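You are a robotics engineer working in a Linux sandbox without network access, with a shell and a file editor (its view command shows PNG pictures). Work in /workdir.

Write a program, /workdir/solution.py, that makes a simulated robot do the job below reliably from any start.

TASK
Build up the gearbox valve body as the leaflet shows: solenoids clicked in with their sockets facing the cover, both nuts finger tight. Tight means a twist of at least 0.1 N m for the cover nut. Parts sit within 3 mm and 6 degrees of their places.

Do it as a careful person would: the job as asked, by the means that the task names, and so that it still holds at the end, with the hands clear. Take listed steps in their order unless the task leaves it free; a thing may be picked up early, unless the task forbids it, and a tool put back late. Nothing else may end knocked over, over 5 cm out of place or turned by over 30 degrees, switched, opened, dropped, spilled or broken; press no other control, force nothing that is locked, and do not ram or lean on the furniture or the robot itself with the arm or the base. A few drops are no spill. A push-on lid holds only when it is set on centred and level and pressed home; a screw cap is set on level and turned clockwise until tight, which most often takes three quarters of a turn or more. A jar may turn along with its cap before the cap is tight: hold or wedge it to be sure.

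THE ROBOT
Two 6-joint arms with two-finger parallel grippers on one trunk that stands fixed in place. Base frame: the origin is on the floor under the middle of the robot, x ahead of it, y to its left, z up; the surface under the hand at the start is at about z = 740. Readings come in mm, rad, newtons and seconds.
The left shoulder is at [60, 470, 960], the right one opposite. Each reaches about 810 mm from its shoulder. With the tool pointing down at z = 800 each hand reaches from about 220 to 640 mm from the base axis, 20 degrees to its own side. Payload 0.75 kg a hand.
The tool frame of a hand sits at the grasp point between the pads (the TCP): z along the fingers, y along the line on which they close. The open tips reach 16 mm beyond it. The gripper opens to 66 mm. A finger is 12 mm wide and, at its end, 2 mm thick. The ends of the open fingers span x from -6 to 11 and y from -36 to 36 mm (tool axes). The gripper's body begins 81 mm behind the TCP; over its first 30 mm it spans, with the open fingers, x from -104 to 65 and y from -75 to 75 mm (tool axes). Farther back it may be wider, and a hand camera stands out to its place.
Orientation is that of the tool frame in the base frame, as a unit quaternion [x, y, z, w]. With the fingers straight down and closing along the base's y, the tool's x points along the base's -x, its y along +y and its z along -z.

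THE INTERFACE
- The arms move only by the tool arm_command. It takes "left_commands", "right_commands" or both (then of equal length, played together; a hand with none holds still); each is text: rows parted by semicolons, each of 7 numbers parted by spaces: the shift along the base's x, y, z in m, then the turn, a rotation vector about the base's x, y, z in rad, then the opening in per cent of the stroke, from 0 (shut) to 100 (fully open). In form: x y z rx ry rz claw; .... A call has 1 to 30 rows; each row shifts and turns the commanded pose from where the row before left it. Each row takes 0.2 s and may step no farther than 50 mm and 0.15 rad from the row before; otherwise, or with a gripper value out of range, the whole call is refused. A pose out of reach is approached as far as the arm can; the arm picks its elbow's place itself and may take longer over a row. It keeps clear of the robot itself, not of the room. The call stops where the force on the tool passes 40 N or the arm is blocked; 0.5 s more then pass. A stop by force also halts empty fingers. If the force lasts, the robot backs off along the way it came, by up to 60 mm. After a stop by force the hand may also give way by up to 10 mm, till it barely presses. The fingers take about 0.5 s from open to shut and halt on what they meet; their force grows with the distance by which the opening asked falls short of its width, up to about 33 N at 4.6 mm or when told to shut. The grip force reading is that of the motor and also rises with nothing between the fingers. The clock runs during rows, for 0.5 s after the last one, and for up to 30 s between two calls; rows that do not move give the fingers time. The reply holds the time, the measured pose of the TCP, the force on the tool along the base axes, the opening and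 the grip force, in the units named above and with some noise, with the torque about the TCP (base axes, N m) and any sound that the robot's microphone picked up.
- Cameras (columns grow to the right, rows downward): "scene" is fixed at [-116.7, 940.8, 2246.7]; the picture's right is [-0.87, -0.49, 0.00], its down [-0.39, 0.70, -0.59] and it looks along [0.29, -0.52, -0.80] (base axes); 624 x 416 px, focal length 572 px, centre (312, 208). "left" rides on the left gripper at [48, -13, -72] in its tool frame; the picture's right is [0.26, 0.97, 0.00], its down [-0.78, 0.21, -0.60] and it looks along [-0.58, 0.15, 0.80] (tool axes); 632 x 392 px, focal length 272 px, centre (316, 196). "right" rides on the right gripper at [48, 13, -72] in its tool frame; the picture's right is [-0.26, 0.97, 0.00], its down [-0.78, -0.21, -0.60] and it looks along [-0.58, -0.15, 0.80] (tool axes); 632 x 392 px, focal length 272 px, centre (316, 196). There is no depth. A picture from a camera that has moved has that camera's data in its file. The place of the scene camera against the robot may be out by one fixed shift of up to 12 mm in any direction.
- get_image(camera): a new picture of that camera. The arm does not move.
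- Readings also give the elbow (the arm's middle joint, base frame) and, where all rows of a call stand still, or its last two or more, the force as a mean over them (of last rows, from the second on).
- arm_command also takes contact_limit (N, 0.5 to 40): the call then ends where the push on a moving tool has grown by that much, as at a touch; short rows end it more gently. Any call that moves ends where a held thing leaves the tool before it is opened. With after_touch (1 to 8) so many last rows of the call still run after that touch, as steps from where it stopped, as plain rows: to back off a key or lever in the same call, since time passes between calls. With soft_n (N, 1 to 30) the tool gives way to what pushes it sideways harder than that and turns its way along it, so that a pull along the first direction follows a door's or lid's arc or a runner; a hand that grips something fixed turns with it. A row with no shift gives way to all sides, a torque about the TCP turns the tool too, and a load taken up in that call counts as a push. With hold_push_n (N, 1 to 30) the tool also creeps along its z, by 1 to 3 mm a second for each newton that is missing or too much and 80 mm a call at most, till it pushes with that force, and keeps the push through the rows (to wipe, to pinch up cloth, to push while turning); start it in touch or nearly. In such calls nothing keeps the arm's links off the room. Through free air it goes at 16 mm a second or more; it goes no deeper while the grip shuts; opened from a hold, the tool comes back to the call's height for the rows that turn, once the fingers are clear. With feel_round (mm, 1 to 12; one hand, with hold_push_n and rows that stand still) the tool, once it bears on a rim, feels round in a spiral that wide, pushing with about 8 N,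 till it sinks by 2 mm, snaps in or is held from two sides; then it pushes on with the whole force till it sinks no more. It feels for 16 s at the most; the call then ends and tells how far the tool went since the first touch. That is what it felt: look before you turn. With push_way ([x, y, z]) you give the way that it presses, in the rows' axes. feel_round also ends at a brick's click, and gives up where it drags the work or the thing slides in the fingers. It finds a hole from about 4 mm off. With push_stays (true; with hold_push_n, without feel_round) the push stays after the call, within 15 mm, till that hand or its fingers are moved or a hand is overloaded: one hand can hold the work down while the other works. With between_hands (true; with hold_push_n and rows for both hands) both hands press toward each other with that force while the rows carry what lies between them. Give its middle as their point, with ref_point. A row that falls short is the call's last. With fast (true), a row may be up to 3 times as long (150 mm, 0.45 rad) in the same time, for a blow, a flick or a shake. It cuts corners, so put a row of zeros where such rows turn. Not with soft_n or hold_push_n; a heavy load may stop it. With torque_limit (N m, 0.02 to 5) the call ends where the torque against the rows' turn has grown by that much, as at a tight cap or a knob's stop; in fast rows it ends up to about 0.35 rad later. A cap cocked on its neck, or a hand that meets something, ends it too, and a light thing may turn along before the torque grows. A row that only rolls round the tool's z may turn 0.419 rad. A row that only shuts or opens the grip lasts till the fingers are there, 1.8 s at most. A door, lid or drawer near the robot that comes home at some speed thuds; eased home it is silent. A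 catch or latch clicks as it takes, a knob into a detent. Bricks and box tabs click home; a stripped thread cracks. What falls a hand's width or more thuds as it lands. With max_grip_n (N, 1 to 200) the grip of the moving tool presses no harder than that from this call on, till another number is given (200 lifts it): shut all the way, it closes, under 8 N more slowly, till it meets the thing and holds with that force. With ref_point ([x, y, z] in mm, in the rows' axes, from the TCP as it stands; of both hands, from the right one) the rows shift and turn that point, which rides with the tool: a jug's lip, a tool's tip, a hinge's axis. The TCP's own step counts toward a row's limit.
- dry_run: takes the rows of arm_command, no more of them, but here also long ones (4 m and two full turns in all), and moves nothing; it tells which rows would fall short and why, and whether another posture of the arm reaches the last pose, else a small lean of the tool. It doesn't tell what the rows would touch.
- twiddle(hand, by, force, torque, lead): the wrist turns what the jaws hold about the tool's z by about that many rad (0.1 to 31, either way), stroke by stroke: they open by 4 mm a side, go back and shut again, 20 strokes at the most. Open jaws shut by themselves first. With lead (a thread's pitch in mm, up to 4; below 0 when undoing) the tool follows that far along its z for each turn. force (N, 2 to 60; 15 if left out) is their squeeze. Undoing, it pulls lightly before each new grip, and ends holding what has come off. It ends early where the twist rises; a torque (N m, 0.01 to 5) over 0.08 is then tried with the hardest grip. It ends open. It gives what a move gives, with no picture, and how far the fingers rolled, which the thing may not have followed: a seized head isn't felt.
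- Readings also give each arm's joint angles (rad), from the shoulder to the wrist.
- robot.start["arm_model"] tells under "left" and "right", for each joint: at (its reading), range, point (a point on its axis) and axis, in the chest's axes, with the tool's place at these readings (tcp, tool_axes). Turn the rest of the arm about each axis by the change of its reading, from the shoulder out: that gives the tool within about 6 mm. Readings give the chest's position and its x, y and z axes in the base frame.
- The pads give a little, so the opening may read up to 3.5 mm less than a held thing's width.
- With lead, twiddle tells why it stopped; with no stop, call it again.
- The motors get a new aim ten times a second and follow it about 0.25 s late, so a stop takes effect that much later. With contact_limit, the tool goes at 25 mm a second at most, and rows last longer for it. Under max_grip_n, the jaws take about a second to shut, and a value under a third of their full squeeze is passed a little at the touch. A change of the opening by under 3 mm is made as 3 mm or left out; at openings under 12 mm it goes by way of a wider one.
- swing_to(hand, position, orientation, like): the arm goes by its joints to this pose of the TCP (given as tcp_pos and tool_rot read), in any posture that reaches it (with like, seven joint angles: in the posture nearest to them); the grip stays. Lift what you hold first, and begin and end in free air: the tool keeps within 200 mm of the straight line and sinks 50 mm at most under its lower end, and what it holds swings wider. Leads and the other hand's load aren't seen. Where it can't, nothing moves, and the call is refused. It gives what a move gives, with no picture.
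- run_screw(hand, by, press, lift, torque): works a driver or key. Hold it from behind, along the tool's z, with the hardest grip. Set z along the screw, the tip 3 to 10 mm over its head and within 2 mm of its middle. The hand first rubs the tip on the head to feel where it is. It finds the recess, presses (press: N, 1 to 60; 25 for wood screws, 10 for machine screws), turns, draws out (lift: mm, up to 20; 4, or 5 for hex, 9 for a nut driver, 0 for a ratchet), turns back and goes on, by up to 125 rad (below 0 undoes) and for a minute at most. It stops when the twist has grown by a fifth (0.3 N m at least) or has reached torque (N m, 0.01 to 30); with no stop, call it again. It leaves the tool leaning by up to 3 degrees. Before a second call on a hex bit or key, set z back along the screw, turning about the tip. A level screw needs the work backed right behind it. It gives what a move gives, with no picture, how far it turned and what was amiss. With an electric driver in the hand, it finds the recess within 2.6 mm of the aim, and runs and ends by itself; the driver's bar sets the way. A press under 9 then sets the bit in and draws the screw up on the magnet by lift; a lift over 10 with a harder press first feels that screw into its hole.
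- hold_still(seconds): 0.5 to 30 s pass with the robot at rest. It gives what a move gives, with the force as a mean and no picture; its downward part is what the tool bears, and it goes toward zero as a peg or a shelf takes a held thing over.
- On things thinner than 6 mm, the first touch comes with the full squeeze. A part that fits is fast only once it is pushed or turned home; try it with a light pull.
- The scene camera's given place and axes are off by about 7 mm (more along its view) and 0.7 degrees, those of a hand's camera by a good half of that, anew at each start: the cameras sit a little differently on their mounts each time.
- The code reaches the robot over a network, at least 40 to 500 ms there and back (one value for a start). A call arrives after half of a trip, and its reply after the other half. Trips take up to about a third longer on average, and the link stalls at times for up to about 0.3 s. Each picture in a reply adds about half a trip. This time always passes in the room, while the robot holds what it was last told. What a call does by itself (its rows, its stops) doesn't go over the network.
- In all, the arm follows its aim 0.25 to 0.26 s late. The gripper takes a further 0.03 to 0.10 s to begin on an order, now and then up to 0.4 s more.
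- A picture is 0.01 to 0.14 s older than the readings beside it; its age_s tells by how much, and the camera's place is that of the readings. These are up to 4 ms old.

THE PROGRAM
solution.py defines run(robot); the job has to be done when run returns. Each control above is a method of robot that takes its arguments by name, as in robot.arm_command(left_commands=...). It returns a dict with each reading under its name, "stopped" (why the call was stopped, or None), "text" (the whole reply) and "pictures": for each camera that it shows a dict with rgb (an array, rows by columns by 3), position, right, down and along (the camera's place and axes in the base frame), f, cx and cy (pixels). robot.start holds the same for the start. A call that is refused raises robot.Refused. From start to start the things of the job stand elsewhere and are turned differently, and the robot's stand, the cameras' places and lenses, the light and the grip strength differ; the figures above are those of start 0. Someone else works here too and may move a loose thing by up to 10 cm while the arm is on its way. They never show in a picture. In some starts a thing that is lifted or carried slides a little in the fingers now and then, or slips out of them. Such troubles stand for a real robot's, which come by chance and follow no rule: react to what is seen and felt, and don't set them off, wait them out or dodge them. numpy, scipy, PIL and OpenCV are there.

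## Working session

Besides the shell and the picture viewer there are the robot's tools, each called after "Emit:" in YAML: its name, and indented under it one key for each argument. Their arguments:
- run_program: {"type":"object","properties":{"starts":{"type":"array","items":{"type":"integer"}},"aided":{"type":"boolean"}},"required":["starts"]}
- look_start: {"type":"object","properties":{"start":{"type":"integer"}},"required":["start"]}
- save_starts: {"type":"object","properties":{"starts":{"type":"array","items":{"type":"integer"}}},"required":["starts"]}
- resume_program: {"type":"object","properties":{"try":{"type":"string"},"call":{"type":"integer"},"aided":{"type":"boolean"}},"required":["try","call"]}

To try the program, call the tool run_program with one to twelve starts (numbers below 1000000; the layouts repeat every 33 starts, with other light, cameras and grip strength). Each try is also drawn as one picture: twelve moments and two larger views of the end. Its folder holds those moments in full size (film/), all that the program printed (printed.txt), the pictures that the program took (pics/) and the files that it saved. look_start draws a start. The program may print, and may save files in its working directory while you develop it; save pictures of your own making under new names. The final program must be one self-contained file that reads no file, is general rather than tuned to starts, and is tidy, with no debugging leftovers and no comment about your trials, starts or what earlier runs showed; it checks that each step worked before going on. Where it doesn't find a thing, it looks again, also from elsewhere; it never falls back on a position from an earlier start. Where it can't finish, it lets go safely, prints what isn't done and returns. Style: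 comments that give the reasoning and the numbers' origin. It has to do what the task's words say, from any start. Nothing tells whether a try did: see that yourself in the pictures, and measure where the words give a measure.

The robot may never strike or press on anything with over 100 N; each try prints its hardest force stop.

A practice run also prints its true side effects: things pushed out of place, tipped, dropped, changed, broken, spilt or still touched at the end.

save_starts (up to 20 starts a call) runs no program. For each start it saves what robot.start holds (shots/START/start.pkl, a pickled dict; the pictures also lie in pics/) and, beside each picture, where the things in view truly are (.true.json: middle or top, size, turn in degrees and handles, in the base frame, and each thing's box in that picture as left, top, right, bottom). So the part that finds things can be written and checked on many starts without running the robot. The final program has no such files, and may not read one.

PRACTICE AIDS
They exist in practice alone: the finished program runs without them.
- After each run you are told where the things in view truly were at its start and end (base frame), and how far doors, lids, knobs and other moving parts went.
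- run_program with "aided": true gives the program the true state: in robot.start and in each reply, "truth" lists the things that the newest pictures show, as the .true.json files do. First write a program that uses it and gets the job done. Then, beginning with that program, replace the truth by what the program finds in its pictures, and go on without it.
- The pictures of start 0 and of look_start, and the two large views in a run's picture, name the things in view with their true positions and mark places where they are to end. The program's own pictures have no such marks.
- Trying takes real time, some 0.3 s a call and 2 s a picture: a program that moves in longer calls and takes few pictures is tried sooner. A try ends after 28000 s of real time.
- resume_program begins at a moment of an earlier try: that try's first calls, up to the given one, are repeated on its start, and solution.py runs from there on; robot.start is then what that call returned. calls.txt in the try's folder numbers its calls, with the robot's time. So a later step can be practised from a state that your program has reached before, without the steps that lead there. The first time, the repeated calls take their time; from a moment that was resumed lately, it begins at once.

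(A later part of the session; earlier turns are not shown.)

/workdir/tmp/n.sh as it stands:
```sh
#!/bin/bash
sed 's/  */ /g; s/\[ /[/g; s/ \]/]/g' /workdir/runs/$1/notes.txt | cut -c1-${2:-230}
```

```bash
cd /workdir/tmp; for s in 1 2 6 13; do echo "== $s"; ./n.sh 028_start$s 170 | grep -v "^ body\|^ hold\|^ over\|^ inside\|^ foot\|^ slide\|^ press\|^ down\|^ at \|^ misfit\|^ tamp\|^left\|^right" | tail -n +3 | sed "s/'pis', 'gre', //g" | awk '/^search/{c++; if(c>2) next} !/^search/{c=0} {print}' | head -48 | cut -c1-130; done | head -120
```

```text
== 1
search right [('scr', 'bla', 0, 1.79, True), ('pip', 'bra', 0, 1.93, True), ('pip', 'bra', 0, 0.3, False), ('spr', 'red', 0, 1.48,
 pick 74 85 0.91 0.91 [0.53 -0.94 -0.49 0. -0.03 -0.16]
 width 28.6 [-1.01 -1.29 0.81 -0.22 0.21 0.37]
 #82 t=151.8 arm_command None ["right hand out of reach, approached as far as the arm can: row 9 (row 9: the arm would meet the ro
ASTRAY the hand was stopped on its way
 #85 t=159.2 arm_command None ['heard: thud']
search right [(0, 1.35, 79, -332, 0, False), (2, 0.26, 125, -179, 8, False), (0, 1.55, 128, -178, 0, False), (1, 0
search right [(0, 2.45, 79, -332, 0, False), (2, 0.26, 125, -179, 8, False), (0, 2.99, 128, -178, 0, False), (1, 1
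piston grey right stop [-175.23 -114.09] [40. 150. -40. 99.98] 14.86 0.0 0.0 call 168 turnover
 pick 170 46 0.63 0.63 [2.46 1.23 -2.55 0.01 -0.02 -4.44]
 width 28.6 [-0.38 -0.22 1.02 -0.24 0.14 -0.26]
 #176 t=322.2 arm_command None ["right hand out of reach, approached as far as the arm can: row 15 (row 15: the arm would meet the
ASTRAY the hand was stopped on its way
 set down [0.81 1.55 -0.12 0.29 -0.1 0.28]
piston grey right stop [-175.04 -114.2] [35. 150. -40. 105.] 14.88 0.0 0.0 call 186 turnover
 pick 188 51 0.72 0.72 [2.52 1.52 -0.59 0.02 -0.04 0.2]
 width 28.4 [-0.02 0.62 0.52 0.26 0.18 0.2]
 #194 t=364.2 arm_command None ["right hand out of reach, approached as far as the arm can: row 9 (row 9: the arm would meet the r
ASTRAY the hand was stopped on its way
 set down [-0.74 2.33 0.21 0.41 -0.17 0.52]
piston grey right stop [-175.23 -114.09] [40. 150. -40. 100.] 14.87 0.0 0.0 call 203 turnover
 pick 206 49 0.67 0.67 [0.2 4.33 0.83 0.05 0.03 4.28]
 width 28.6 [1.57 2.63 2.6 0.31 -0.41 -0.08]
 width 28.4 [-1.24 -0.95 0.55 -0.14 0.31 0.24]
 #218 t=416.3 arm_command None ["right hand out of reach, approached as far as the arm can: row 6 (row 6: the arm would meet the r
ASTRAY the hand was stopped on its way
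 set down [0.02 0.93 0.48 0.1 0.15 -0.24]
piston grey left stop [-159.2 -29.96] [-40. 240. 35. 105.] 15.01 0.0 0.0 call 228 turnover
 pick 234 37 0.95 0.95 [0.95 2.74 -1.74 -0. 0.02 -6.61]
 width 28.2 [0.34 -0.91 0.29 -0.19 -0.03 -0.1]
 set down [-1.26 -0.76 -3.96 0.04 0.05 0.04]
search left [(2, 0.55, -168, -37, -119, True)] 0
piston grey left stop [-179.09 -120.] [-30. 0. 40. 20.06] 2.38 0.0 0.0 call 255 turnover
 pick 257 81 0.79 0.79 [2.03 1.57 -0.4 -0.06 0.04 -0.93]
 width 28.4 [-0.4 1.13 -1.7 0.05 0.04 -0.17]
 set down [-0.78 -1. -2.26 -0.05 0.16 -0.15]
search left [(0, 1.67, -172, -122, 0, True), (1, 1.24, -171, -122, 0, False), (2, 0.52, -27, -126, -95, False)] 0
piston grey left [-34.2 75.1] [0. 5. 0. 0.] 1.85 -60.0 -45.0 call 282 
 pick 284 86 0.92 0.92 [1.77 1.61 -2.1 -0. 0.01 -0.34]
 width 28.4 [-0.91 0.69 -0.31 -0.11 0.06 -0.]
 pick 359 95 0.92 0.92 [1.52 -1.02 0.33 0.1 -0.09 0.23]
 width 28.4 [0.22 2.4 0.14 0.35 -0.15 0.41]
 #369 t=664.7 arm_command None ["right hand out of reach, approached as far as the arm can: row 12 (row 12: the arm would meet the
ASTRAY the hand was stopped on its way
 #372 t=674.6 arm_command None ['heard: thud']
search right [(0, 1.04, 77, -333, 0, False)] 1
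search right [(0, 2.04, 77, -333, 0, False)] 1
piston grey left [-34.2 35.1] [0. 0. 0. 0.] 1.78 -60.0 -45.0 call 420 
== 2
 pick 62 83 0.91 0.91 [0.25 0.08 0.01 -0. -0.01 0.02]
 width 28.8 [1.51 1.49 1.9 0.47 -0.32 -0.15]
 #72 t=138.0 arm_command None ["right hand out of reach, approached as far as the arm can: row 11 (row 11: the arm would meet the 
ASTRAY the hand was stopped on its way
 #75 t=146.3 arm_command None ['heard: thud']
search right [(0, 2.05, 48, -183, 0, False), (0, 1.72, 89, -391, 0, False), (1, 0.61, 90, -392, 0, False), (1, 0.4
search right [(0, 4.28, 47, -183, 0, False), (0, 3.3, 89, -391, 0, False), (1, 0.61, 90, -392, 0, False), (1, 1.19
piston grey left [-34.2 75.1] [0. 0. 0. 0.] 1.78 -75.0 -45.0 call 244 
 #245 t=459.5 arm_command None ["left hand out of reach, approached as far as the arm can: row 22 (row 22: the arm would meet the 
ASTRAY the hand was stopped on its way
search left [(1, 0.57, -265, -44, 0, True)] 0
piston grey right stop [-175.24 -114.09] [40. 150. -40. 100.] 15.03 0.0 0.0 call 257 turnover
 pick 261 47 0.63 0.63 [0.67 -0.71 0.04 -0. 0.04 12.66]
 width 28.3 [0.24 -0.01 0.03 0.07 -0.16 0.11]
 #267 t=510.3 arm_command None ["right hand out of reach, approached as far as the arm can: row 5 (row 5: the arm would meet the r
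ASTRAY the hand was stopped on its way
 set down [1.16 1.83 1.5 0.48 -0.04 -0.15]
piston grey left stop [-165. 131.82] [40. 90. -40. 100.] 15.03 0.0 0.0 call 276 turnover
 pick 281 1 0.01 0.0 [0.16 -0.06 0.01 -0. -0. 0.]
 pick 281 2 0.02 0.0 [-7.37 -6.13 0.97 -0. 0. 0.03]
 pick 281 0 0.0 0.0 [0. 0. 0. -0. 0. -0.]
ASTRAY it is no longer where it was
search left [(0, 1.61, -221, -3, 0, True), (1, 1.38, -220, -2, 0, False)] 0
piston grey left [-34.2 75.1] [0. 0. 0. 0.] 1.78 -60.0 -45.0 call 290 
 pick 292 83 0.89 0.89 [1.09 1.86 -0.37 0.01 0.02 -0.]
 width 28.3 [-0.55 -0.67 0.41 0.14 0.06 -0.01]
 pick 327 92 0.95 0.95 [0.33 -0.36 -0.3 0.05 -0.07 -0.07]
 width 28.8 [-0.24 0.28 0.81 0.12 0.03 -0.1]
dropped piston [-130.63 -30.66 0.]
search right [(1, 0.27, -122, -30, 0, False)] 1
search right [(1, 0.27, -122, -30, 0, False)] 1
piston grey right stop [-177.55 -112.75] [35. 150. -40. 15.] 1.96 0.0 0.0 call 364 turnover
 pick 366 81 0.82 0.82 [-0.52 -0.07 -0.67 -0. 0.04 -0.43]
 width 28.3 [0.21 0.66 -0.04 0.25 0.05 -0.22]
 #372 t=723.4 arm_command None ["right hand out of reach, approached as far as the arm can: row 11 (row 11: the arm would meet the
ASTRAY the hand was stopped on its way
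 set down [1.58 0.93 0.24 0.46 -0.09 0.05]
piston grey right stop [-177.55 32.76] [-40. 30. 35. 15.] 2.04 0.0 0.0 call 381 turnover
 pick 384 93 0.78 0.78 [4.77 -0.71 -0.34 0. -0.03 0.01]
 width 28.8 [-0.09 0.47 0.87 0.27 0.08 0.02]
 set down [-0.28 -0.71 -1.46 0.23 0.22 -0.13]
search right [(0, 1.26, -167, 40, 0, True), (1, 0.4, -167, 40, 0, False), (2, 0.27, -18, -150, -124, False)] 0
piston grey left [-34.2 35.1] [0. 0. 0. 0.] 1.78 -60.0 -45.0 call 401 
 pick 405 88 0.95 0.95 [0.72 -0.01 0.57 0.01 0.02 0.02]
 width 28.8 [0.95 -0.02 -0.94 0.02 -0.35 -0.35]
 pick 441 83 0.91 0.91 [0.38 -0.37 -0.21 0. 0.02 0.01]
 width 28.3 [-0.27 -0.74 -1.64 0.2 0.11 -0.01]
dropped piston [142.67 -452.64 -24.54]
== 6
 pick 62 80 0.88 0.88 [-0.08 -0.39 0.91 -0. -0.02 0.01]
 width 28.2 [0.99 0.19 0.59 0.1 -0.16 -0.06]
 #68 t=127.0 arm_command None ["right hand out of reach, approached as far as the arm can: row 10 (row 10: the arm would meet the 
ASTRAY the hand was stopped on its way
search right [(0, 0.99, 70, -189, 0, False), (0, 0.61, 144, -196, 0, False)] 1
search right [(0, 2.84, 68, -189, 0, False), (0, 2.01, 144, -196, 0, False), (1, 0.6, 69, -189, 0, False), (2, 0.3
piston grey left stop [-170.91 69.76] [40. 240. -40. 100.01] 14.88 0.0 0.0 call 118 turnover
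 pick 122 50 0.7 0.7 [0.28 0.22 -0.81 -0.02 0.01 -5.33]
 width 28.6 [1.31 -0.22 -0.02 -0.05 -0.39 -0.01]
 set down [-1.07 -0.35 0.09 -0.14 0.17 0.]
search left [(2, 0.3, -164, 74, 60, False)] 1
search left [(2, 0.91, -164, 75, 61, True), (0, 0.21, -166, 75, 0, False), (1, 0.28, -163, 74, 0, False)] 0
piston grey left stop [-165. 105.51] [35. 270. -40. 14.95] 2.41 0.0 0.0 call 149 turnover
 pick 152 75 0.82 0.82 [0.95 -0.1 -0.09 0.01 -0.01 -1.54]
 width 29.0 [0.98 0.45 -0.69 0.2 -0.01 0.09]
 set down [0.57 -0.66 1.25 -0.14 -0.1 -0.14]
search left [(0, 1.6, -166, 111, 0, True), (1, 1.24, -165, 112, 0, False)] 0
piston grey left [-34.2 75.1] [0. 0. 0. 0.] 1.82 -45.0 -45.0 call 172 
 pick 174 82 0.9 0.9 [0.09 1.18 -0.15 0.01 0.06 0.06]
 width 28.5 [0.1 -0.34 0.67 -0.23 -0.15 0.04]
 pick 207 100 0.97 0.97 [-0.51 -0.62 -0.24 0.04 -0.11 0.06]
```

```bash
cd /workdir; ls; ls src tmp; wc -l src/*.py; cat tmp/build.sh; cat src/a_geom.py
```

```text
pics
runs
shots
solution.py
src
start0
tmp
src:
a_geom.py
b_vision.py
c_arm.py
d_parts.py
e_plan.py
f_job.py
x1.py
x2.py
x3.py
x4.py
x5.py
x6.py
x7.py
x8.py
x9.py
xa.py
xb.py
xc.py
xq.py
xr.py
z_dev.py

tmp:
V.pkl
V2.pkl
V3.pkl
V4.pkl
V5.pkl
a.png
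a16.py
a17.py
a18.py
a19.py
a20.py
a21.py
a22.py
a23.py
a24.py
a25.py
a26.py
a27.py
a28.py
a29.py
a30.py
a31.py
a32.py
a33.py
a34.py
an1.py
an10.py
an11.py
an12.py
an13.py
an14.py
an15.py
an2.py
an3.py
an4.py
an5.py
an6.py
an7.py
an8.py
an9.py
b.png
b1.py
b2.py
b3.py
b4.py
b5.py
b6.py
b7.py
b8.py
b9.py
ba.py
ba2.py
build.sh
c.png
d.py
det.py
ex.py
ex2.py
f1.py
f2.py
f3.py
fing.pkl
g.py
j.py
kin.py
m.py
n.sh
o.png
o.txt
o1
o1.txt
o2
o2.txt
o_nut.png
o_piston.png
o_screen.png
o_spring.png
pf.py
pf2.py
s1.py
s10.py
s11.py
s2.py
s3.py
s4.py
s5.py
s6.py
s7.py
s8.py
s9.py
src_024
src_025
t1.py
t2.py
t3.py
t4.py
v.py
vis.py
    88 src/a_geom.py
   189 src/b_vision.py
   299 src/c_arm.py
   331 src/d_parts.py
   220 src/e_plan.py
   514 src/f_job.py
    41 src/x1.py
    44 src/x2.py
    58 src/x3.py
    53 src/x4.py
    20 src/x5.py
    12 src/x6.py
     7 src/x7.py
    21 src/x8.py
     6 src/x9.py
    36 src/xa.py
    35 src/xb.py
    54 src/xc.py
     9 src/xq.py
     5 src/xr.py
    35 src/z_dev.py
  2077 total
#!/bin/bash
cd /workdir/src; cat [a-h]_*.py $1 z_dev.py > ../solution.py; python3 -m py_compile ../solution.py; rm -rf ../__pycache__
import collections
import contextlib
import copy
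import functools
import itertools

import cv2
import numpy as np
from scipy.optimize import least_squares
from scipy.spatial.transform import Rotation

DEG = np.pi / 180
TABLE = -52.0  # the body's top lies 52 mm over the bench


class Trouble(Exception):
    """A step could not be done."""


# ---------------------------------------------------------------- poses (4 x 4 matrices)

def at(x=0.0, y=0.0, z=0.0):
    return np.array([[1, 0, 0, x], [0, 1, 0, y], [0, 0, 1, z], [0, 0, 0, 1.0]])


def rx(a):
    c, s = np.cos(a), np.sin(a)
    return np.array([[1, 0, 0, 0], [0, c, -s, 0], [0, s, c, 0], [0, 0, 0, 1.0]])


def ry(a):
    c, s = np.cos(a), np.sin(a)
    return np.array([[c, 0, s, 0], [0, 1, 0, 0], [-s, 0, c, 0], [0, 0, 0, 1.0]])


def rz(a):
    c, s = np.cos(a), np.sin(a)
    return np.array([[c, -s, 0, 0], [s, c, 0, 0], [0, 0, 1, 0], [0, 0, 0, 1.0]])


def pose(R, p):
    T = np.eye(4)
    T[:3, :3], T[:3, 3] = R, p
    return T


def inv(T):
    return pose(T[:3, :3].T, -T[:3, :3].T @ T[:3, 3])


def apply(T, points):
    return np.asarray(points, float) @ T[:3, :3].T + T[:3, 3]


def nudge(T, d):
    """T shifted by d[:3] and turned about its own origin by the rotation vector d[3:]."""
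    return pose(cv2.Rodrigues(np.array(d[3:], float))[0] @ T[:3, :3], T[:3, 3] + d[:3])


def gap(A, B):
    """The d for which nudge(A, d) is B."""
    return np.r_[B[:3, 3] - A[:3, 3], Rotation.from_matrix(B[:3, :3] @ A[:3, :3].T).as_rotvec()]


def heading(T):
    return np.arctan2(T[1, 0], T[0, 0])


def unit(v):
    return v / (np.linalg.norm(v, axis=-1, keepdims=True) + 1e-12)


def pointing(azimuth, tilt=0.0, lean=0.0):
    """Fingers down, tipped by tilt towards the azimuth (about the closing line), then by lean to its left."""
    return rz(azimuth) @ ry(np.pi - tilt) @ rx(-lean)


# ---------------------------------------------------------------- the valve body
# Measured by bundle adjustment on hand camera pictures. Rows are x, y; the radii are those of the chamfers' rims.

SOLENOID_HOLES = [(49.9, 105.0 - 42 * i) for i in range(6)]
BORES = [(-34.2, 75.1 - 40 * i) for i in range(3)]
SCREEN_HOLES = [(0.8, -80.0), (0.8, -115.0)]
PIPE_HOLES = [(-49.2, -76.0), (-49.2, -120.0)]
STUDS, STUD_TOP = [(-34.2, 113.1), (-34.2, -42.9)], 36.5
HOLES = np.array([(*c, r) for cs, r in ((SOLENOID_HOLES, 8.95), (BORES, 16.05), (SCREEN_HOLES, 8.05), (PIPE_HOLES, 6.12))
                  for c in cs])
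BODY_X, BODY_Y = (-69.3, 74.8), 135.15
```

```bash
cd /workdir; cat src/b_vision.py
```

```text
# ---------------------------------------------------------------- fitting outlines to pictures

class View:
    """A picture together with the pose of its camera (x right, y down, z along), and the hand's pose and opening."""

    def __init__(self, rgb, f, centre, T, tool, width):
        self.rgb, self.f, self.centre, self.T = rgb.astype(np.float32), f, np.array(centre) - 0.5, T
        self.tool, self.width, self.masks = tool, width, {}

    def project(self, points):
        d = (points - self.T[:3, 3]) @ self.T[:3, :3]
        return self.centre + self.f * d[..., :2] / np.maximum(d[..., 2:], 1.0)

    def shows(self, uv):
        return ((uv > 2) & (uv < np.array(self.rgb.shape[1::-1]) - 3)).all(-1)

    def plan(self, image, z, corner, size, step):
        """The image as seen from above, taken to lie at height z; rows run along x and columns along y."""
        x, y = np.meshgrid(*(c + np.arange(0, s, step) for c, s in zip(corner, size)), indexing="ij")
        return sample(image, self.project(np.stack([x, y, np.full_like(x, z)], -1)))


def sample(image, uv):
    uv = uv.astype(np.float32)
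    return cv2.remap(image, uv[..., 0], uv[..., 1], cv2.INTER_LINEAR, borderValue=(np.nan,) * 4)


def circle(x, y, z, radius, count):
    """Edge points as rows of place and direction. Outlines run anticlockwise, seen from above, round the darker side."""
    a = np.arange(count) * 2 * np.pi / count
    c, s, o = np.cos(a), np.sin(a), np.zeros(count)
    return np.stack([x + radius * c, y + radius * s, z + o, -s, c, o], 1)


def line(a, b, count):
    a, b = np.array(a, float), np.array(b, float)
    return np.c_[a + np.outer((np.arange(count) + 0.5) / count, b - a), np.tile(unit(b - a), (count, 1))]


def backwards(edges):
    return edges * [1, 1, 1, -1, -1, -1]


def edge_normals(view, T, edges):
    """Places of the edge points, their pixels, and the picture's normals towards the brighter side."""
    places = apply(T, edges[:, :3])
    uv = view.project(places)
    along = unit(view.project(places + 0.1 * edges[:, 3:] @ T[:3, :3].T) - uv)
    return places, uv, along[:, ::-1] * [-1, 1]


def find_edges(image, uv, normal, reach):
    """The offset of the best edge along each normal, to a fraction of a pixel; its slope; the level behind it.

    In a grey image only rising edges count, in a colour image any change does.
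    """
    s = np.arange(-reach - 3, reach + 3.01, 0.5)
    rays = uv[:, None] + normal[:, None] * s[:, None]
    profile = sum(sample(image, rays + k * (normal[:, ::-1] * [1, -1])[:, None]) for k in (-1, 0, 1)) / 3
    slope, peaks = np.zeros_like(profile), np.zeros(profile.shape[:2])
    slope[:, 2:-2] = np.nan_to_num(profile[:, 4:] - profile[:, :-4] + profile[:, 3:-1] - profile[:, 1:-3]) / 3
    if image.ndim == 3:
        slope, profile = np.linalg.norm(slope, axis=2), profile[..., 0]
    peaks[:, 1:-1] = slope[:, 1:-1] * (slope[:, 1:-1] >= np.maximum(slope[:, 2:], slope[:, :-2]))
    peaks[:, abs(s) > reach] = 0
    i, j = np.arange(len(uv)), np.clip((peaks * np.exp(-0.5 * (s / reach) ** 2)).argmax(1), 1, len(s) - 2)
    a, b, c = slope[i, j - 1], peaks[i, j], slope[i, j + 1]
    offset = s[j] + 0.25 * np.clip((a - c) / (a - 2 * b + c - 1e-9), -1, 1)
    return offset, b, np.nan_to_num(profile[i, np.minimum(j + 6, len(s) - 1)])


def spread(*sigmas):
    """The covariance for these standard deviations of a pose (shifts and turns, as for nudge)."""
    return np.diag(np.square(sigmas))


class Fit:
    """The pose T of a thing, from moving its outline onto the edges in a picture.

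    outline(T) gives the edge points that show, in the thing's frame, good(slope, level) tells which measured edges
    count, and cov how far the pose may be off the guess. hits is the number of points that end within a pixel of
    an edge, share their part of those in the picture.
    """

    def __init__(self, view, image, outline, good, guess, cov, reaches, start=None):
        prior = np.linalg.inv(cov)
        self.T, self.cov, self.hits, self.share = guess if start is None else start, cov, 0, 0.0
        for reach in reaches:
            edges = outline(self.T)
            if len(edges) < 6:
                self.hits, self.share = 0, 0.0
                return
            _, uv, normal = edge_normals(view, self.T, edges)
            offset, slope, level = find_edges(image, uv, normal, reach)
            shown = view.shows(uv)
            ok = good(slope, level) & shown
            target, normal = (uv + normal * offset[:, None])[ok], normal[ok]
            for _ in range(4):
                places = apply(self.T, edges[ok, :3])
                d = apply(inv(view.T), places)
                miss = ((target - view.project(places)) * normal).sum(1)
                g = (np.c_[normal, -(normal * d[:, :2]).sum(1) / d[:, 2]] * view.f / d[:, 2:]) @ view.T[:3, :3].T
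                J = np.c_[g, np.cross(places - self.T[:3, 3], g)]
                # Neighbouring points share their errors, so each counts as if it were good to one pixel only.
                weighted = J / (1 + (miss * 4 / reach) ** 2)[:, None]
                self.cov = np.linalg.inv(weighted.T @ J + prior)
                self.T = nudge(self.T, self.cov @ (weighted.T @ miss - prior @ gap(guess, self.T)))
            self.hits = int((abs(miss) < 1).sum())
            self.share = self.hits / max(shown.sum(), 20)


def body_lines():
    """The body's outline and its five printed Z-shaped channels, each 2.8 mm wide."""
    (x0, x1), y = BODY_X, BODY_Y
    edges = [line((x1, y - 12, 0), (x1, 12 - y, 0), 40), line((x0, 12 - y, 0), (x0, y - 12, 0), 40),
             line((x0 + 12, y, 0), (x1 - 12, y, 0), 24), line((x1 - 12, -y, 0), (x0 + 12, -y, 0), 24)]
    for (_, y), bend in zip(SOLENOID_HOLES, (20, 13, 6, 20, 13)):
        for a, b in (((29, y), (bend + 3, y)), ((bend, y + 3), (bend, y + 15)), ((bend - 3, y + 18), (-2, y + 18))):
            middle = line((*a, 0), (*b, 0), int(np.hypot(*np.subtract(a, b)) / 3))
            side = np.c_[1.39 * np.cross(middle[:, 3:], [0, 0, 1]), np.zeros((len(middle), 3))]
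            edges += [middle + side, backwards(middle - side)]
    return np.vstack(edges)


BODY_LINES = body_lines()
BODY_RIMS = np.vstack([circle(x, y, 0, r, int(8 + 1.5 * r)) for x, y, r in HOLES])


def body_outline(eye):
    """Only the near half of a hole's rim is sharp: the far half runs into the lit chamfer."""
    near = (unit(eye - BODY_RIMS[:, :3]) * np.cross(BODY_RIMS[:, 3:], [0, 0, 1])).sum(1) > -0.1
    return np.vstack([BODY_LINES, BODY_RIMS[near]])


def bright_edge(slope, level):
    ok = slope > 0.04 * level + 2
    return ok & (level > 0.7 * np.percentile(level[ok], 70)) if ok.any() else ok


def fit_body(view, guess, cov, reaches, hidden=None):
    """In the blue channel the grey top is much brighter than the wood, the holes and the fingers."""
    edges = body_outline(apply(inv(guess), view.T[:3, 3]))
    edges = edges[~hidden(edges[:, :3])] if hidden else edges
    return Fit(view, view.rgb[..., 2].copy(), lambda T: edges, bright_edge, guess, cov, reaches)


def search_body(view):
    """Finds the body anywhere within 350 mm of the frame's origin by its pattern of dark holes."""
    step, corner = 2.0, np.array([-350.0, -350.0])
    top = np.nan_to_num(np.log(view.plan(np.ascontiguousarray(view.rgb[..., 2]), 0, corner, (700, 700), step) + 25), nan=4.0)
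    grid = np.stack(np.meshgrid(np.arange(-100, 101, step), np.arange(-160, 161, step), indexing="ij"), -1)
    guesses = []
    for yaw in np.arange(-21, 22, 3) * DEG:
        d = np.linalg.norm((grid @ rz(yaw)[:2, :2])[:, :, None] - HOLES[:, :2], axis=3) - HOLES[:, 2]
        round_it, inside = (d > 1) & (d < 7), d < -1
        score = cv2.filter2D(top, -1, (round_it / round_it.sum((0, 1)) - inside / inside.sum((0, 1))).sum(2))
        best = np.unravel_index(score.argmax(), score.shape)
        guesses.append((score[best], at(*(corner + step * np.array(best))) @ rz(yaw)))
    guesses.sort(key=lambda g: -g[0])
    fits = [fit_body(view, T, spread(40, 40, 40, 0.15, 0.15, 0.15), (12, 8, 6, 4, 3, 2)) for _, T in guesses[:4]]
    return max(fits, key=lambda fit: fit.hits)


def finger_edges():
    """The outline of the open fingers' last 25 mm (inner edge, tip, outer edge), fitted to hand camera pictures."""
    edges = []
    for side in (-1, 1):
        a, b, c = np.array([[-0.35, 33 * side, 16.3], [9.35, 33 * side, 16.3], [9.35, 35.5 * side, 16.3]])
        inner, outer = np.array([[-0.36, 0.10 * side, -1], [0.21, 0.42 * side, -1]])
        finger = np.vstack([line(a + 25 * inner, a + 3 * inner, 14), line(a + [1.5, 0, 0], b - [1.5, 0, 0], 10),
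                            line(c + 4 * outer, c + 25 * outer, 14)])
        edges.append(finger if side < 0 else backwards(finger))
    return np.vstack(edges)


def fit_fingers(view, image):
    """The tool's pose in a view whose camera stands at its nominal place in the tool frame."""
    edges = finger_edges()
    dim = np.log(image + 15)

    def contrast(T):
        _, uv, normal = edge_normals(view, T, edges)
        return np.nansum(np.minimum(sample(dim, (uv + 3 * normal)[None]) - sample(dim, (uv - 3 * normal)[None]), 0.4))

    guess = max((at(*d) for d in itertools.product(range(-10, 11, 2), range(-10, 11, 2), range(-12, 13, 4))), key=contrast)
    # The cameras' mounts are off by some millimetres but by less than half a degree.
    return Fit(view, image, lambda T: edges, lambda slope, level: slope > 4, guess, spread(8, 8, 8, 0.007, 0.007, 0.007), (8, 5, 3, 2))
```

```bash
cd /workdir; cat src/c_arm.py
```

```text
# ---------------------------------------------------------------- one arm

# Link lengths and joint ranges, from robot.start["arm_model"]. The upper arm is cranked by CRANK.
UPPER_ARM, CRANK, FOREARM, HAND = 305.85, 0.19595, 300.0, 199.7
LONGEST_REACH = 598.0  # of the wrist; straighter than this, the elbow no longer follows well
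# The wrist stays bent, as its two rolls line up at zero.
JOINT_LOW, JOINT_HIGH = np.array([[-2.85, -1.65, 0.15, -1.95, 0.14, -2.85], [2.85, 1.215, 2.85, 1.95, 2.05, 2.85]])
STIFFNESS = np.array([300.0, 280.0, 380.0, 60.0, 65.0, 60.0])  # N m / rad, roughly: torque over lag while pressing
STROKE = 66.0
# Unknowns of the calibration and how large they may be: six joint offsets, the camera's shift and turn on its
# mount, and the shift and turn of the robot's frame against the body.
SPREAD = np.array([0.002, 0.01, 0.01, 0.08, 0.08, 0.08] + [8] * 3 + [0.007] * 3 + [300, 300, 6, 0.3])


def lead(q, way):
    """How far each joint's aim must lie ahead of where it is to stop, moving up (way 1) or down (way -1).

    Friction grows with the load, so the sag and the friction of shoulder and elbow both go by the links' levers.
    The factors are fitted to slow sweeps of each joint in free air.
    """
    a, b, c = np.sin([q[1] + CRANK, q[1] + q[2], q[1] + q[2] + q[4]])
    up = np.array([2.1, -7.4 * a - 1.7 * b, 1.1 * b - 4.4 * c, 3.0, 3.5 - 1.8 * c, 2.0])
    down = np.array([-2.1, -24.9 * a - 19.7 * b - 2.5 * c, -15.1 * b - 5.0 * c, -3.0, -3.5 - 1.8 * c, -2.0])
    return np.where(way > 0, up, down) / 1000


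def eased(length, pace):
    """Fractions of a way, one for each row, that start and end gently and step about pace at the most."""
    count = max(1, int(np.ceil(1.4 * length / pace)))
    u = np.arange(1, count + 1) / count
    return 0.75 * (1 - np.cos(np.pi * u)) / 2 + 0.25 * u


class Arm:
    """An arm with its hand camera. Poses are the true ones in the body's frame; q are joint readings.

    The readings are off by a constant angle in each joint, so these are worked out from pictures of the body.
    """

    def __init__(self, robot, name):
        self.robot, self.name, self.side = robot, name, (-1 if name == "left" else 1)
        self.shoulder = np.array([60.0, -470.0 * self.side, 960.0])
        self.mount = rz(15 * DEG * self.side) @ at(51, 0, -72.3) @ ry(-36.7 * DEG) @ rz(np.pi / 2)
        self.rest = at(-170, -30 - 400 * self.side, 210) @ pointing(0)  # out of the other arm's way
        self.errors, self.sights, self.fingers, self.tint = np.zeros(16), [], None, np.ones(3)
        self.way, self.trim, self.opening, self.parked = np.ones(6), np.zeros(6), STROKE, False
        self.part = self.hold = None  # what the hand holds, and its pose in the tool frame
        self.snapped = False  # whether a snap has been heard since this was last cleared
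        self.partner, self.synced = self, False  # the other arm; whether aim is exactly the commanded pose
        self.read(robot.start)
        self.aim = self.q.copy()

    # -- kinematics

    def links(self, q):
        """The frames after each joint, in the robot's frame."""
        s, frames, T = self.side, [], at(*self.shoulder)
        for step in (rz(s * q[0]), ry(q[1] + CRANK), at(z=UPPER_ARM) @ ry(q[2] - CRANK), at(z=FOREARM) @ rz(s * q[3]),
                     ry(q[4]), rz(s * q[5]) @ at(z=HAND)):
            T = T @ step
            frames.append(T)
        return frames

    def chain(self, q):
        return self.links(q)[-1]

    def unchain(self, T, longest=np.inf):
        """The joint angles for a pose in the robot's frame, and the distance from shoulder to wrist that it needs."""
        w = T[:3, 3] - HAND * T[:3, 2] - self.shoulder
        waist, reach = np.arctan2(w[1], w[0]), np.linalg.norm(w)
        bend = np.arccos(np.clip((min(reach, longest) ** 2 - UPPER_ARM ** 2 - FOREARM ** 2) / (2 * UPPER_ARM * FOREARM), -1, 1))
        lift = np.arctan2(np.hypot(w[0], w[1]), w[2]) - np.arctan2(FOREARM * np.sin(bend), UPPER_ARM + FOREARM * np.cos(bend))
        M = (rz(waist) @ ry(lift + bend))[:3, :3].T @ T[:3, :3]
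        return np.array([self.side * waist, lift - CRANK, bend + CRANK, self.side * np.arctan2(M[1, 2], M[0, 2]),
                         np.arccos(np.clip(M[2, 2], -1, 1)), self.side * np.arctan2(M[2, 1], -M[2, 0])]), reach

    def base(self, errors=None):
        """The robot's frame in that of the body, which stands about 490 mm ahead with its top at 792 mm."""
        e = self.errors if errors is None else errors
        return at(*e[12:15]) @ rz(e[15]) @ at(-490, -30, -792)

    def tool(self, q=None, errors=None):
        e = self.errors if errors is None else errors
        return self.base(e) @ self.chain((self.q if q is None else q) + e[:6])

    def camera(self, errors=None):
        """The camera's pose in the tool frame."""
        return nudge(self.mount, (self.errors if errors is None else errors)[6:12])

    def joints(self, T):
        q, reach = self.unchain(inv(self.base()) @ T, LONGEST_REACH)
        return q - self.errors[:6], reach

    def reaches(self, T):
        q, reach = self.joints(T)
        return reach < LONGEST_REACH and q[4] > 0.3 and (q > JOINT_LOW).all() and (q < JOINT_HIGH).all()

    def outward(self, point):
        """The azimuth from the shoulder to a point."""
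        d = np.asarray(point)[:2] - apply(self.base(), self.shoulder)[:2]
        return np.arctan2(d[1], d[0])

    def tipped(self, T, point):
        """T, tipped about the point by up to 4 degrees where that spares the arm its last 20 mm of reach."""
        out = self.outward(point)
        tip = np.clip((self.joints(T)[1] - 578) / HAND, 0, 4 * DEG)
        return at(*point) @ rz(out) @ ry(-tip) @ rz(-out) @ inv(at(*point)) @ T

    def jacobian(self, point):
        """Shift of a point that rides on the tool, and the tool's turn, for each joint's turn."""
        frames = [self.base() @ T for T in self.links(self.q + self.errors[:6])]
        axes = [T[:3, k] * (self.side if k == 2 else 1) for T, k in zip(frames, (2, 1, 1, 2, 1, 2))]
        return np.array([np.r_[np.cross(a, point - T[:3, 3]), a] for a, T in zip(axes, frames)]).T

    # -- moving

    def read(self, reply):
        self.reply = reply
        self.snapped |= "snap" in reply.get("text", "")
        self.q = self.unchain(pose(Rotation.from_quat(reply[self.name + "_tool_rot"]).as_matrix(), reply[self.name + "_tcp_pos"]))[0]
        self.width = reply[self.name + "_opening"]

    def swing(self, T):
        """Goes to T in free air. Unlike rows, this also tells exactly what the commanded pose is."""
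        q = self.joints(T)[0]
        self.way = np.sign(q - self.q)
        self.aim = q + lead(q, self.way)
        A = self.chain(self.aim)
        self.read(self.robot.swing_to(hand=self.name, position=A[:3, 3].tolist(),
                                      orientation=Rotation.from_matrix(A[:3, :3]).as_quat().tolist()))
        self.synced = True
        return self.went()

    def went(self):
        """Whether the last call ran through. A stop resets the commanded poses of both arms to where they then are."""
        if self.reply["stopped"] or "out of reach" in self.reply["text"]:
            self.aim, self.synced, self.partner.synced = self.q.copy(), False, False
            return False
        return True

    def sync(self):
        if not self.synced:
            with contextlib.suppress(self.robot.Refused):
                self.swing(self.tool())

    def rows(self, a, b):
        """Rows from one joint aim to another, within the limits of 50 mm and 0.15 rad a row (0.419 for a pure roll)."""
        d = gap(self.chain(a), self.chain(b))
        most = 0.41 if (a[:5] == b[:5]).all() else 0.145
        if np.linalg.norm(d[:3]) < 48 and np.linalg.norm(d[3:]) < most and abs(b - a).max() < 0.5:
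            return [d / [1000, 1000, 1000, 1, 1, 1]]
        return self.rows(a, (a + b) / 2) + self.rows((a + b) / 2, b)

    def send(self, aims, **options):
        """Plays joint aims as rows. Returns False where the robot stopped them or fell short."""
        claw = np.clip(100 * self.opening / STROKE, 0, 100)
        rows = [row for a, b in zip([self.aim] + aims, aims) for row in self.rows(a, b)]
        for first in range(0, len(rows), 30):
            text = ";".join(" ".join(f"{v:.6f}" for v in (*row, claw)) for row in rows[first:first + 30])
            self.read(self.robot.arm_command(**{self.name + "_commands": text}, **options))
            if not self.went():
                return False
        self.aim = aims[-1]
        return True

    def follow(self, path, extra=0.0, **options):
        """Moves through joint readings, each aim set ahead by the friction and sag to be expected."""
        aims, last = [], self.q
        for q in path:
            moving = abs(q - last) > 0.0015
            self.way, last = np.where(moving, np.sign(q - last), self.way), np.where(moving, q, last)
            aims.append(q + lead(q, self.way) + self.trim + extra)
        return self.send(aims, **options)

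    def line(self, start, end, pace):
        d = gap(start, end)
        return [self.joints(nudge(start, u * d))[0] for u in eased(max(np.linalg.norm(d[:3]), 250 * np.linalg.norm(d[3:])), pace)]

    def arc(self, start, end, pace):
        """A way that is straight in the joints, and so stays within reach."""
        a, b = self.joints(start)[0], self.joints(end)[0]
        length = max(np.linalg.norm(gap(start, end)[:3]), 250 * abs(b - a).max())
        return [a + u * (b - a) for u in eased(length, pace)]

    def move(self, T, pace=25.0, **options):
        return self.follow(self.line(self.tool(), T, pace), **options)

    def settle(self, T, point=(0, 0, 0), tolerance=0.7, height=1.5):
        """Corrects until the point (tool frame) is within tolerance sideways and within height of where T puts it.

        Each move scatters by about half a millimetre, and by more far out, so the tolerances widen with each try.
        """
        for ease in 1.12 ** np.arange(12):
            now = self.tool()
            miss = np.r_[apply(T, point) - apply(now, point), gap(now, T)[3:]]
            if max(np.hypot(*miss[:2]) / tolerance, abs(miss[2]) / height, np.linalg.norm(miss[3:]) / 0.02) < ease:
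                return True
            # Damped, since the aims scatter by some mrad in a way that hardly moves the tool.
            J = self.jacobian(apply(now, point)) * np.array([1, 1, 0.5, 60, 60, 60])[:, None]
            step = np.linalg.solve(J.T @ J + 50.0 ** 2 * np.eye(6), J.T @ (miss * [1, 1, 0.5, 60, 60, 60]))
            self.way = np.where(abs(step) > [0.0005, 0.002, 0.001, 0.001, 0.001, 0.002], np.sign(step), self.way)
            self.trim = np.clip(self.trim + 0.5 * step, -0.03, 0.03)
            q = self.joints(T)[0]
            if not self.send([q + lead(q, self.way) + self.trim]):
                break
        return False

    def slide(self, T, start, end, point, most):
        """Moves T's height from start to end while a part in the hand runs in its hole through the point.

        An aim that runs ahead of a soft arm also pushes sideways and wedges the part. So each step is short and
        begins where the hand has got to, and where it sticks a straight force is added, up to most newtons.
        """
        way, force = np.sign(end - start), 0.0
        for _ in range(12):
            here = gap(T, self.tool())[2]
            if way * (end - here) < 2.5:
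                return True
            there = here + np.clip(end - here, -12, 12)
            went = self.follow(self.line(at(z=here) @ T, at(z=there) @ T, 5), self.give(point, -way * force))
            stuck = way * (gap(T, self.tool())[2] - here) < 0.3 * abs(there - here)
            note('      slide', here, there, force, gap(T, self.tool())[:3], np.array(self.reply[self.name + '_wrist_force']))
            if not went or stuck and force >= most:
                break
            force = min(most, force + 5) if stuck else max(0.0, force - 5)
        return False

    def roll(self, angle, pace=0.4, **options):
        """Turns the last joint alone to this reading."""
        angles = np.linspace(self.aim[5], angle, 2 + int(abs(angle - self.aim[5]) / pace))[1:]
        return self.send([np.r_[self.aim[:5], a] for a in angles], **options)

    def grip(self, opening, force=200):
        """Sets the opening in mm and returns the width that the fingers stop at."""
        self.opening = opening
        self.send([self.aim], max_grip_n=force)
        return self.width

    def give(self, point, force):
        """How far the joints give under a downward push of this force at the point."""
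        return self.jacobian(np.array(point, float))[:3].T @ [0, 0, -force] / 1000 / STIFFNESS

    def press(self, T, point, force):
        q = self.joints(T)[0]
        return self.send([q + lead(q, self.way) + self.trim + self.give(point, force)] * 2)

    def relax(self):
        """Takes the push off, so that the hand stays put when it lets go."""
        self.send([self.q + (lead(self.q, np.ones(6)) + lead(self.q, -np.ones(6))) / 2 + self.trim])

    # -- looking

    def look(self):
        picture = self.robot.get_image(camera=self.name)["pictures"][self.name]
        return View(picture["rgb"] / self.tint, picture["f"], (picture["cx"], picture["cy"]), self.tool() @ self.camera(), self.tool(), self.width)

    def facing(self, point, attitude, distance, row=110.0):
        """The tool pose with this attitude that shows the point in that picture row, which the fingers leave free."""
        ray = unit(np.array([0, (row - 196) / 272, 1]))
        return at(*(np.array(point) - apply(attitude @ self.camera(), distance * ray))) @ attitude

    def learn(self, view, fit):
        """Takes a sight of the body into the calibration and moves the view to where it then stands."""
        # The readings are good to about 0.25 mm and 1.2 mrad at the tool.
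        lever = np.eye(6)
        lever[:3, 3:] = np.cross(np.eye(3), fit.T[:3, 3] - self.tool()[:3, 3]).T
        cov = 0.3 * fit.cov + lever @ np.diag([0.25 ** 2] * 3 + [0.0012 ** 2] * 3) @ lever.T
        self.sights.append((self.q.copy(), inv(view.T) @ fit.T, np.linalg.cholesky(np.linalg.inv(cov)).T))
        self.calibrate()
        view.tool, view.T = self.tool(), self.tool() @ self.camera()

    def calibrate(self):
        def misses(x):
            e = x * SPREAD
            camera = self.camera(e)
            out = [x] + [weight @ gap(np.eye(4), self.tool(q, e) @ camera @ seen) for q, seen, weight in self.sights[-30:]]
            if self.fingers:
                out.append(self.fingers[1] @ gap(np.eye(4), camera @ self.fingers[0]))
            return np.concatenate(out)

        self.errors = least_squares(misses, self.errors / SPREAD, loss="soft_l1", f_scale=2.0, x_scale="jac", max_nfev=12).x * SPREAD

    def learn_fingers(self, views):
        """Finds the camera's place against the open fingers, which alone stay dark in all of the views."""
        view = views[-1]
        view = View(view.rgb, view.f, view.centre + 0.5, self.mount, np.eye(4), STROKE)
        fit = fit_fingers(view, np.median([v.rgb.max(2) for v in views], 0).astype(np.float32))
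        if fit.share > 0.6:
            self.fingers = (inv(self.mount) @ fit.T, np.linalg.cholesky(np.linalg.inv(0.3 * fit.cov)).T)
            self.calibrate()

    def learn_tint(self, views):
        """The body's top is neutral grey, which tells the camera's colour cast."""
        places = np.array(list(itertools.product(range(-15, 35, 5), range(-60, 120, 5), [0])), float)
        colours = np.vstack([sample(view.rgb, view.project(places)[None])[0] for view in views])
        colours = colours[colours.sum(1) > np.nanmedian(colours.sum(1))]
        self.tint = np.median(colours / colours.mean(1, keepdims=True), 0)
```

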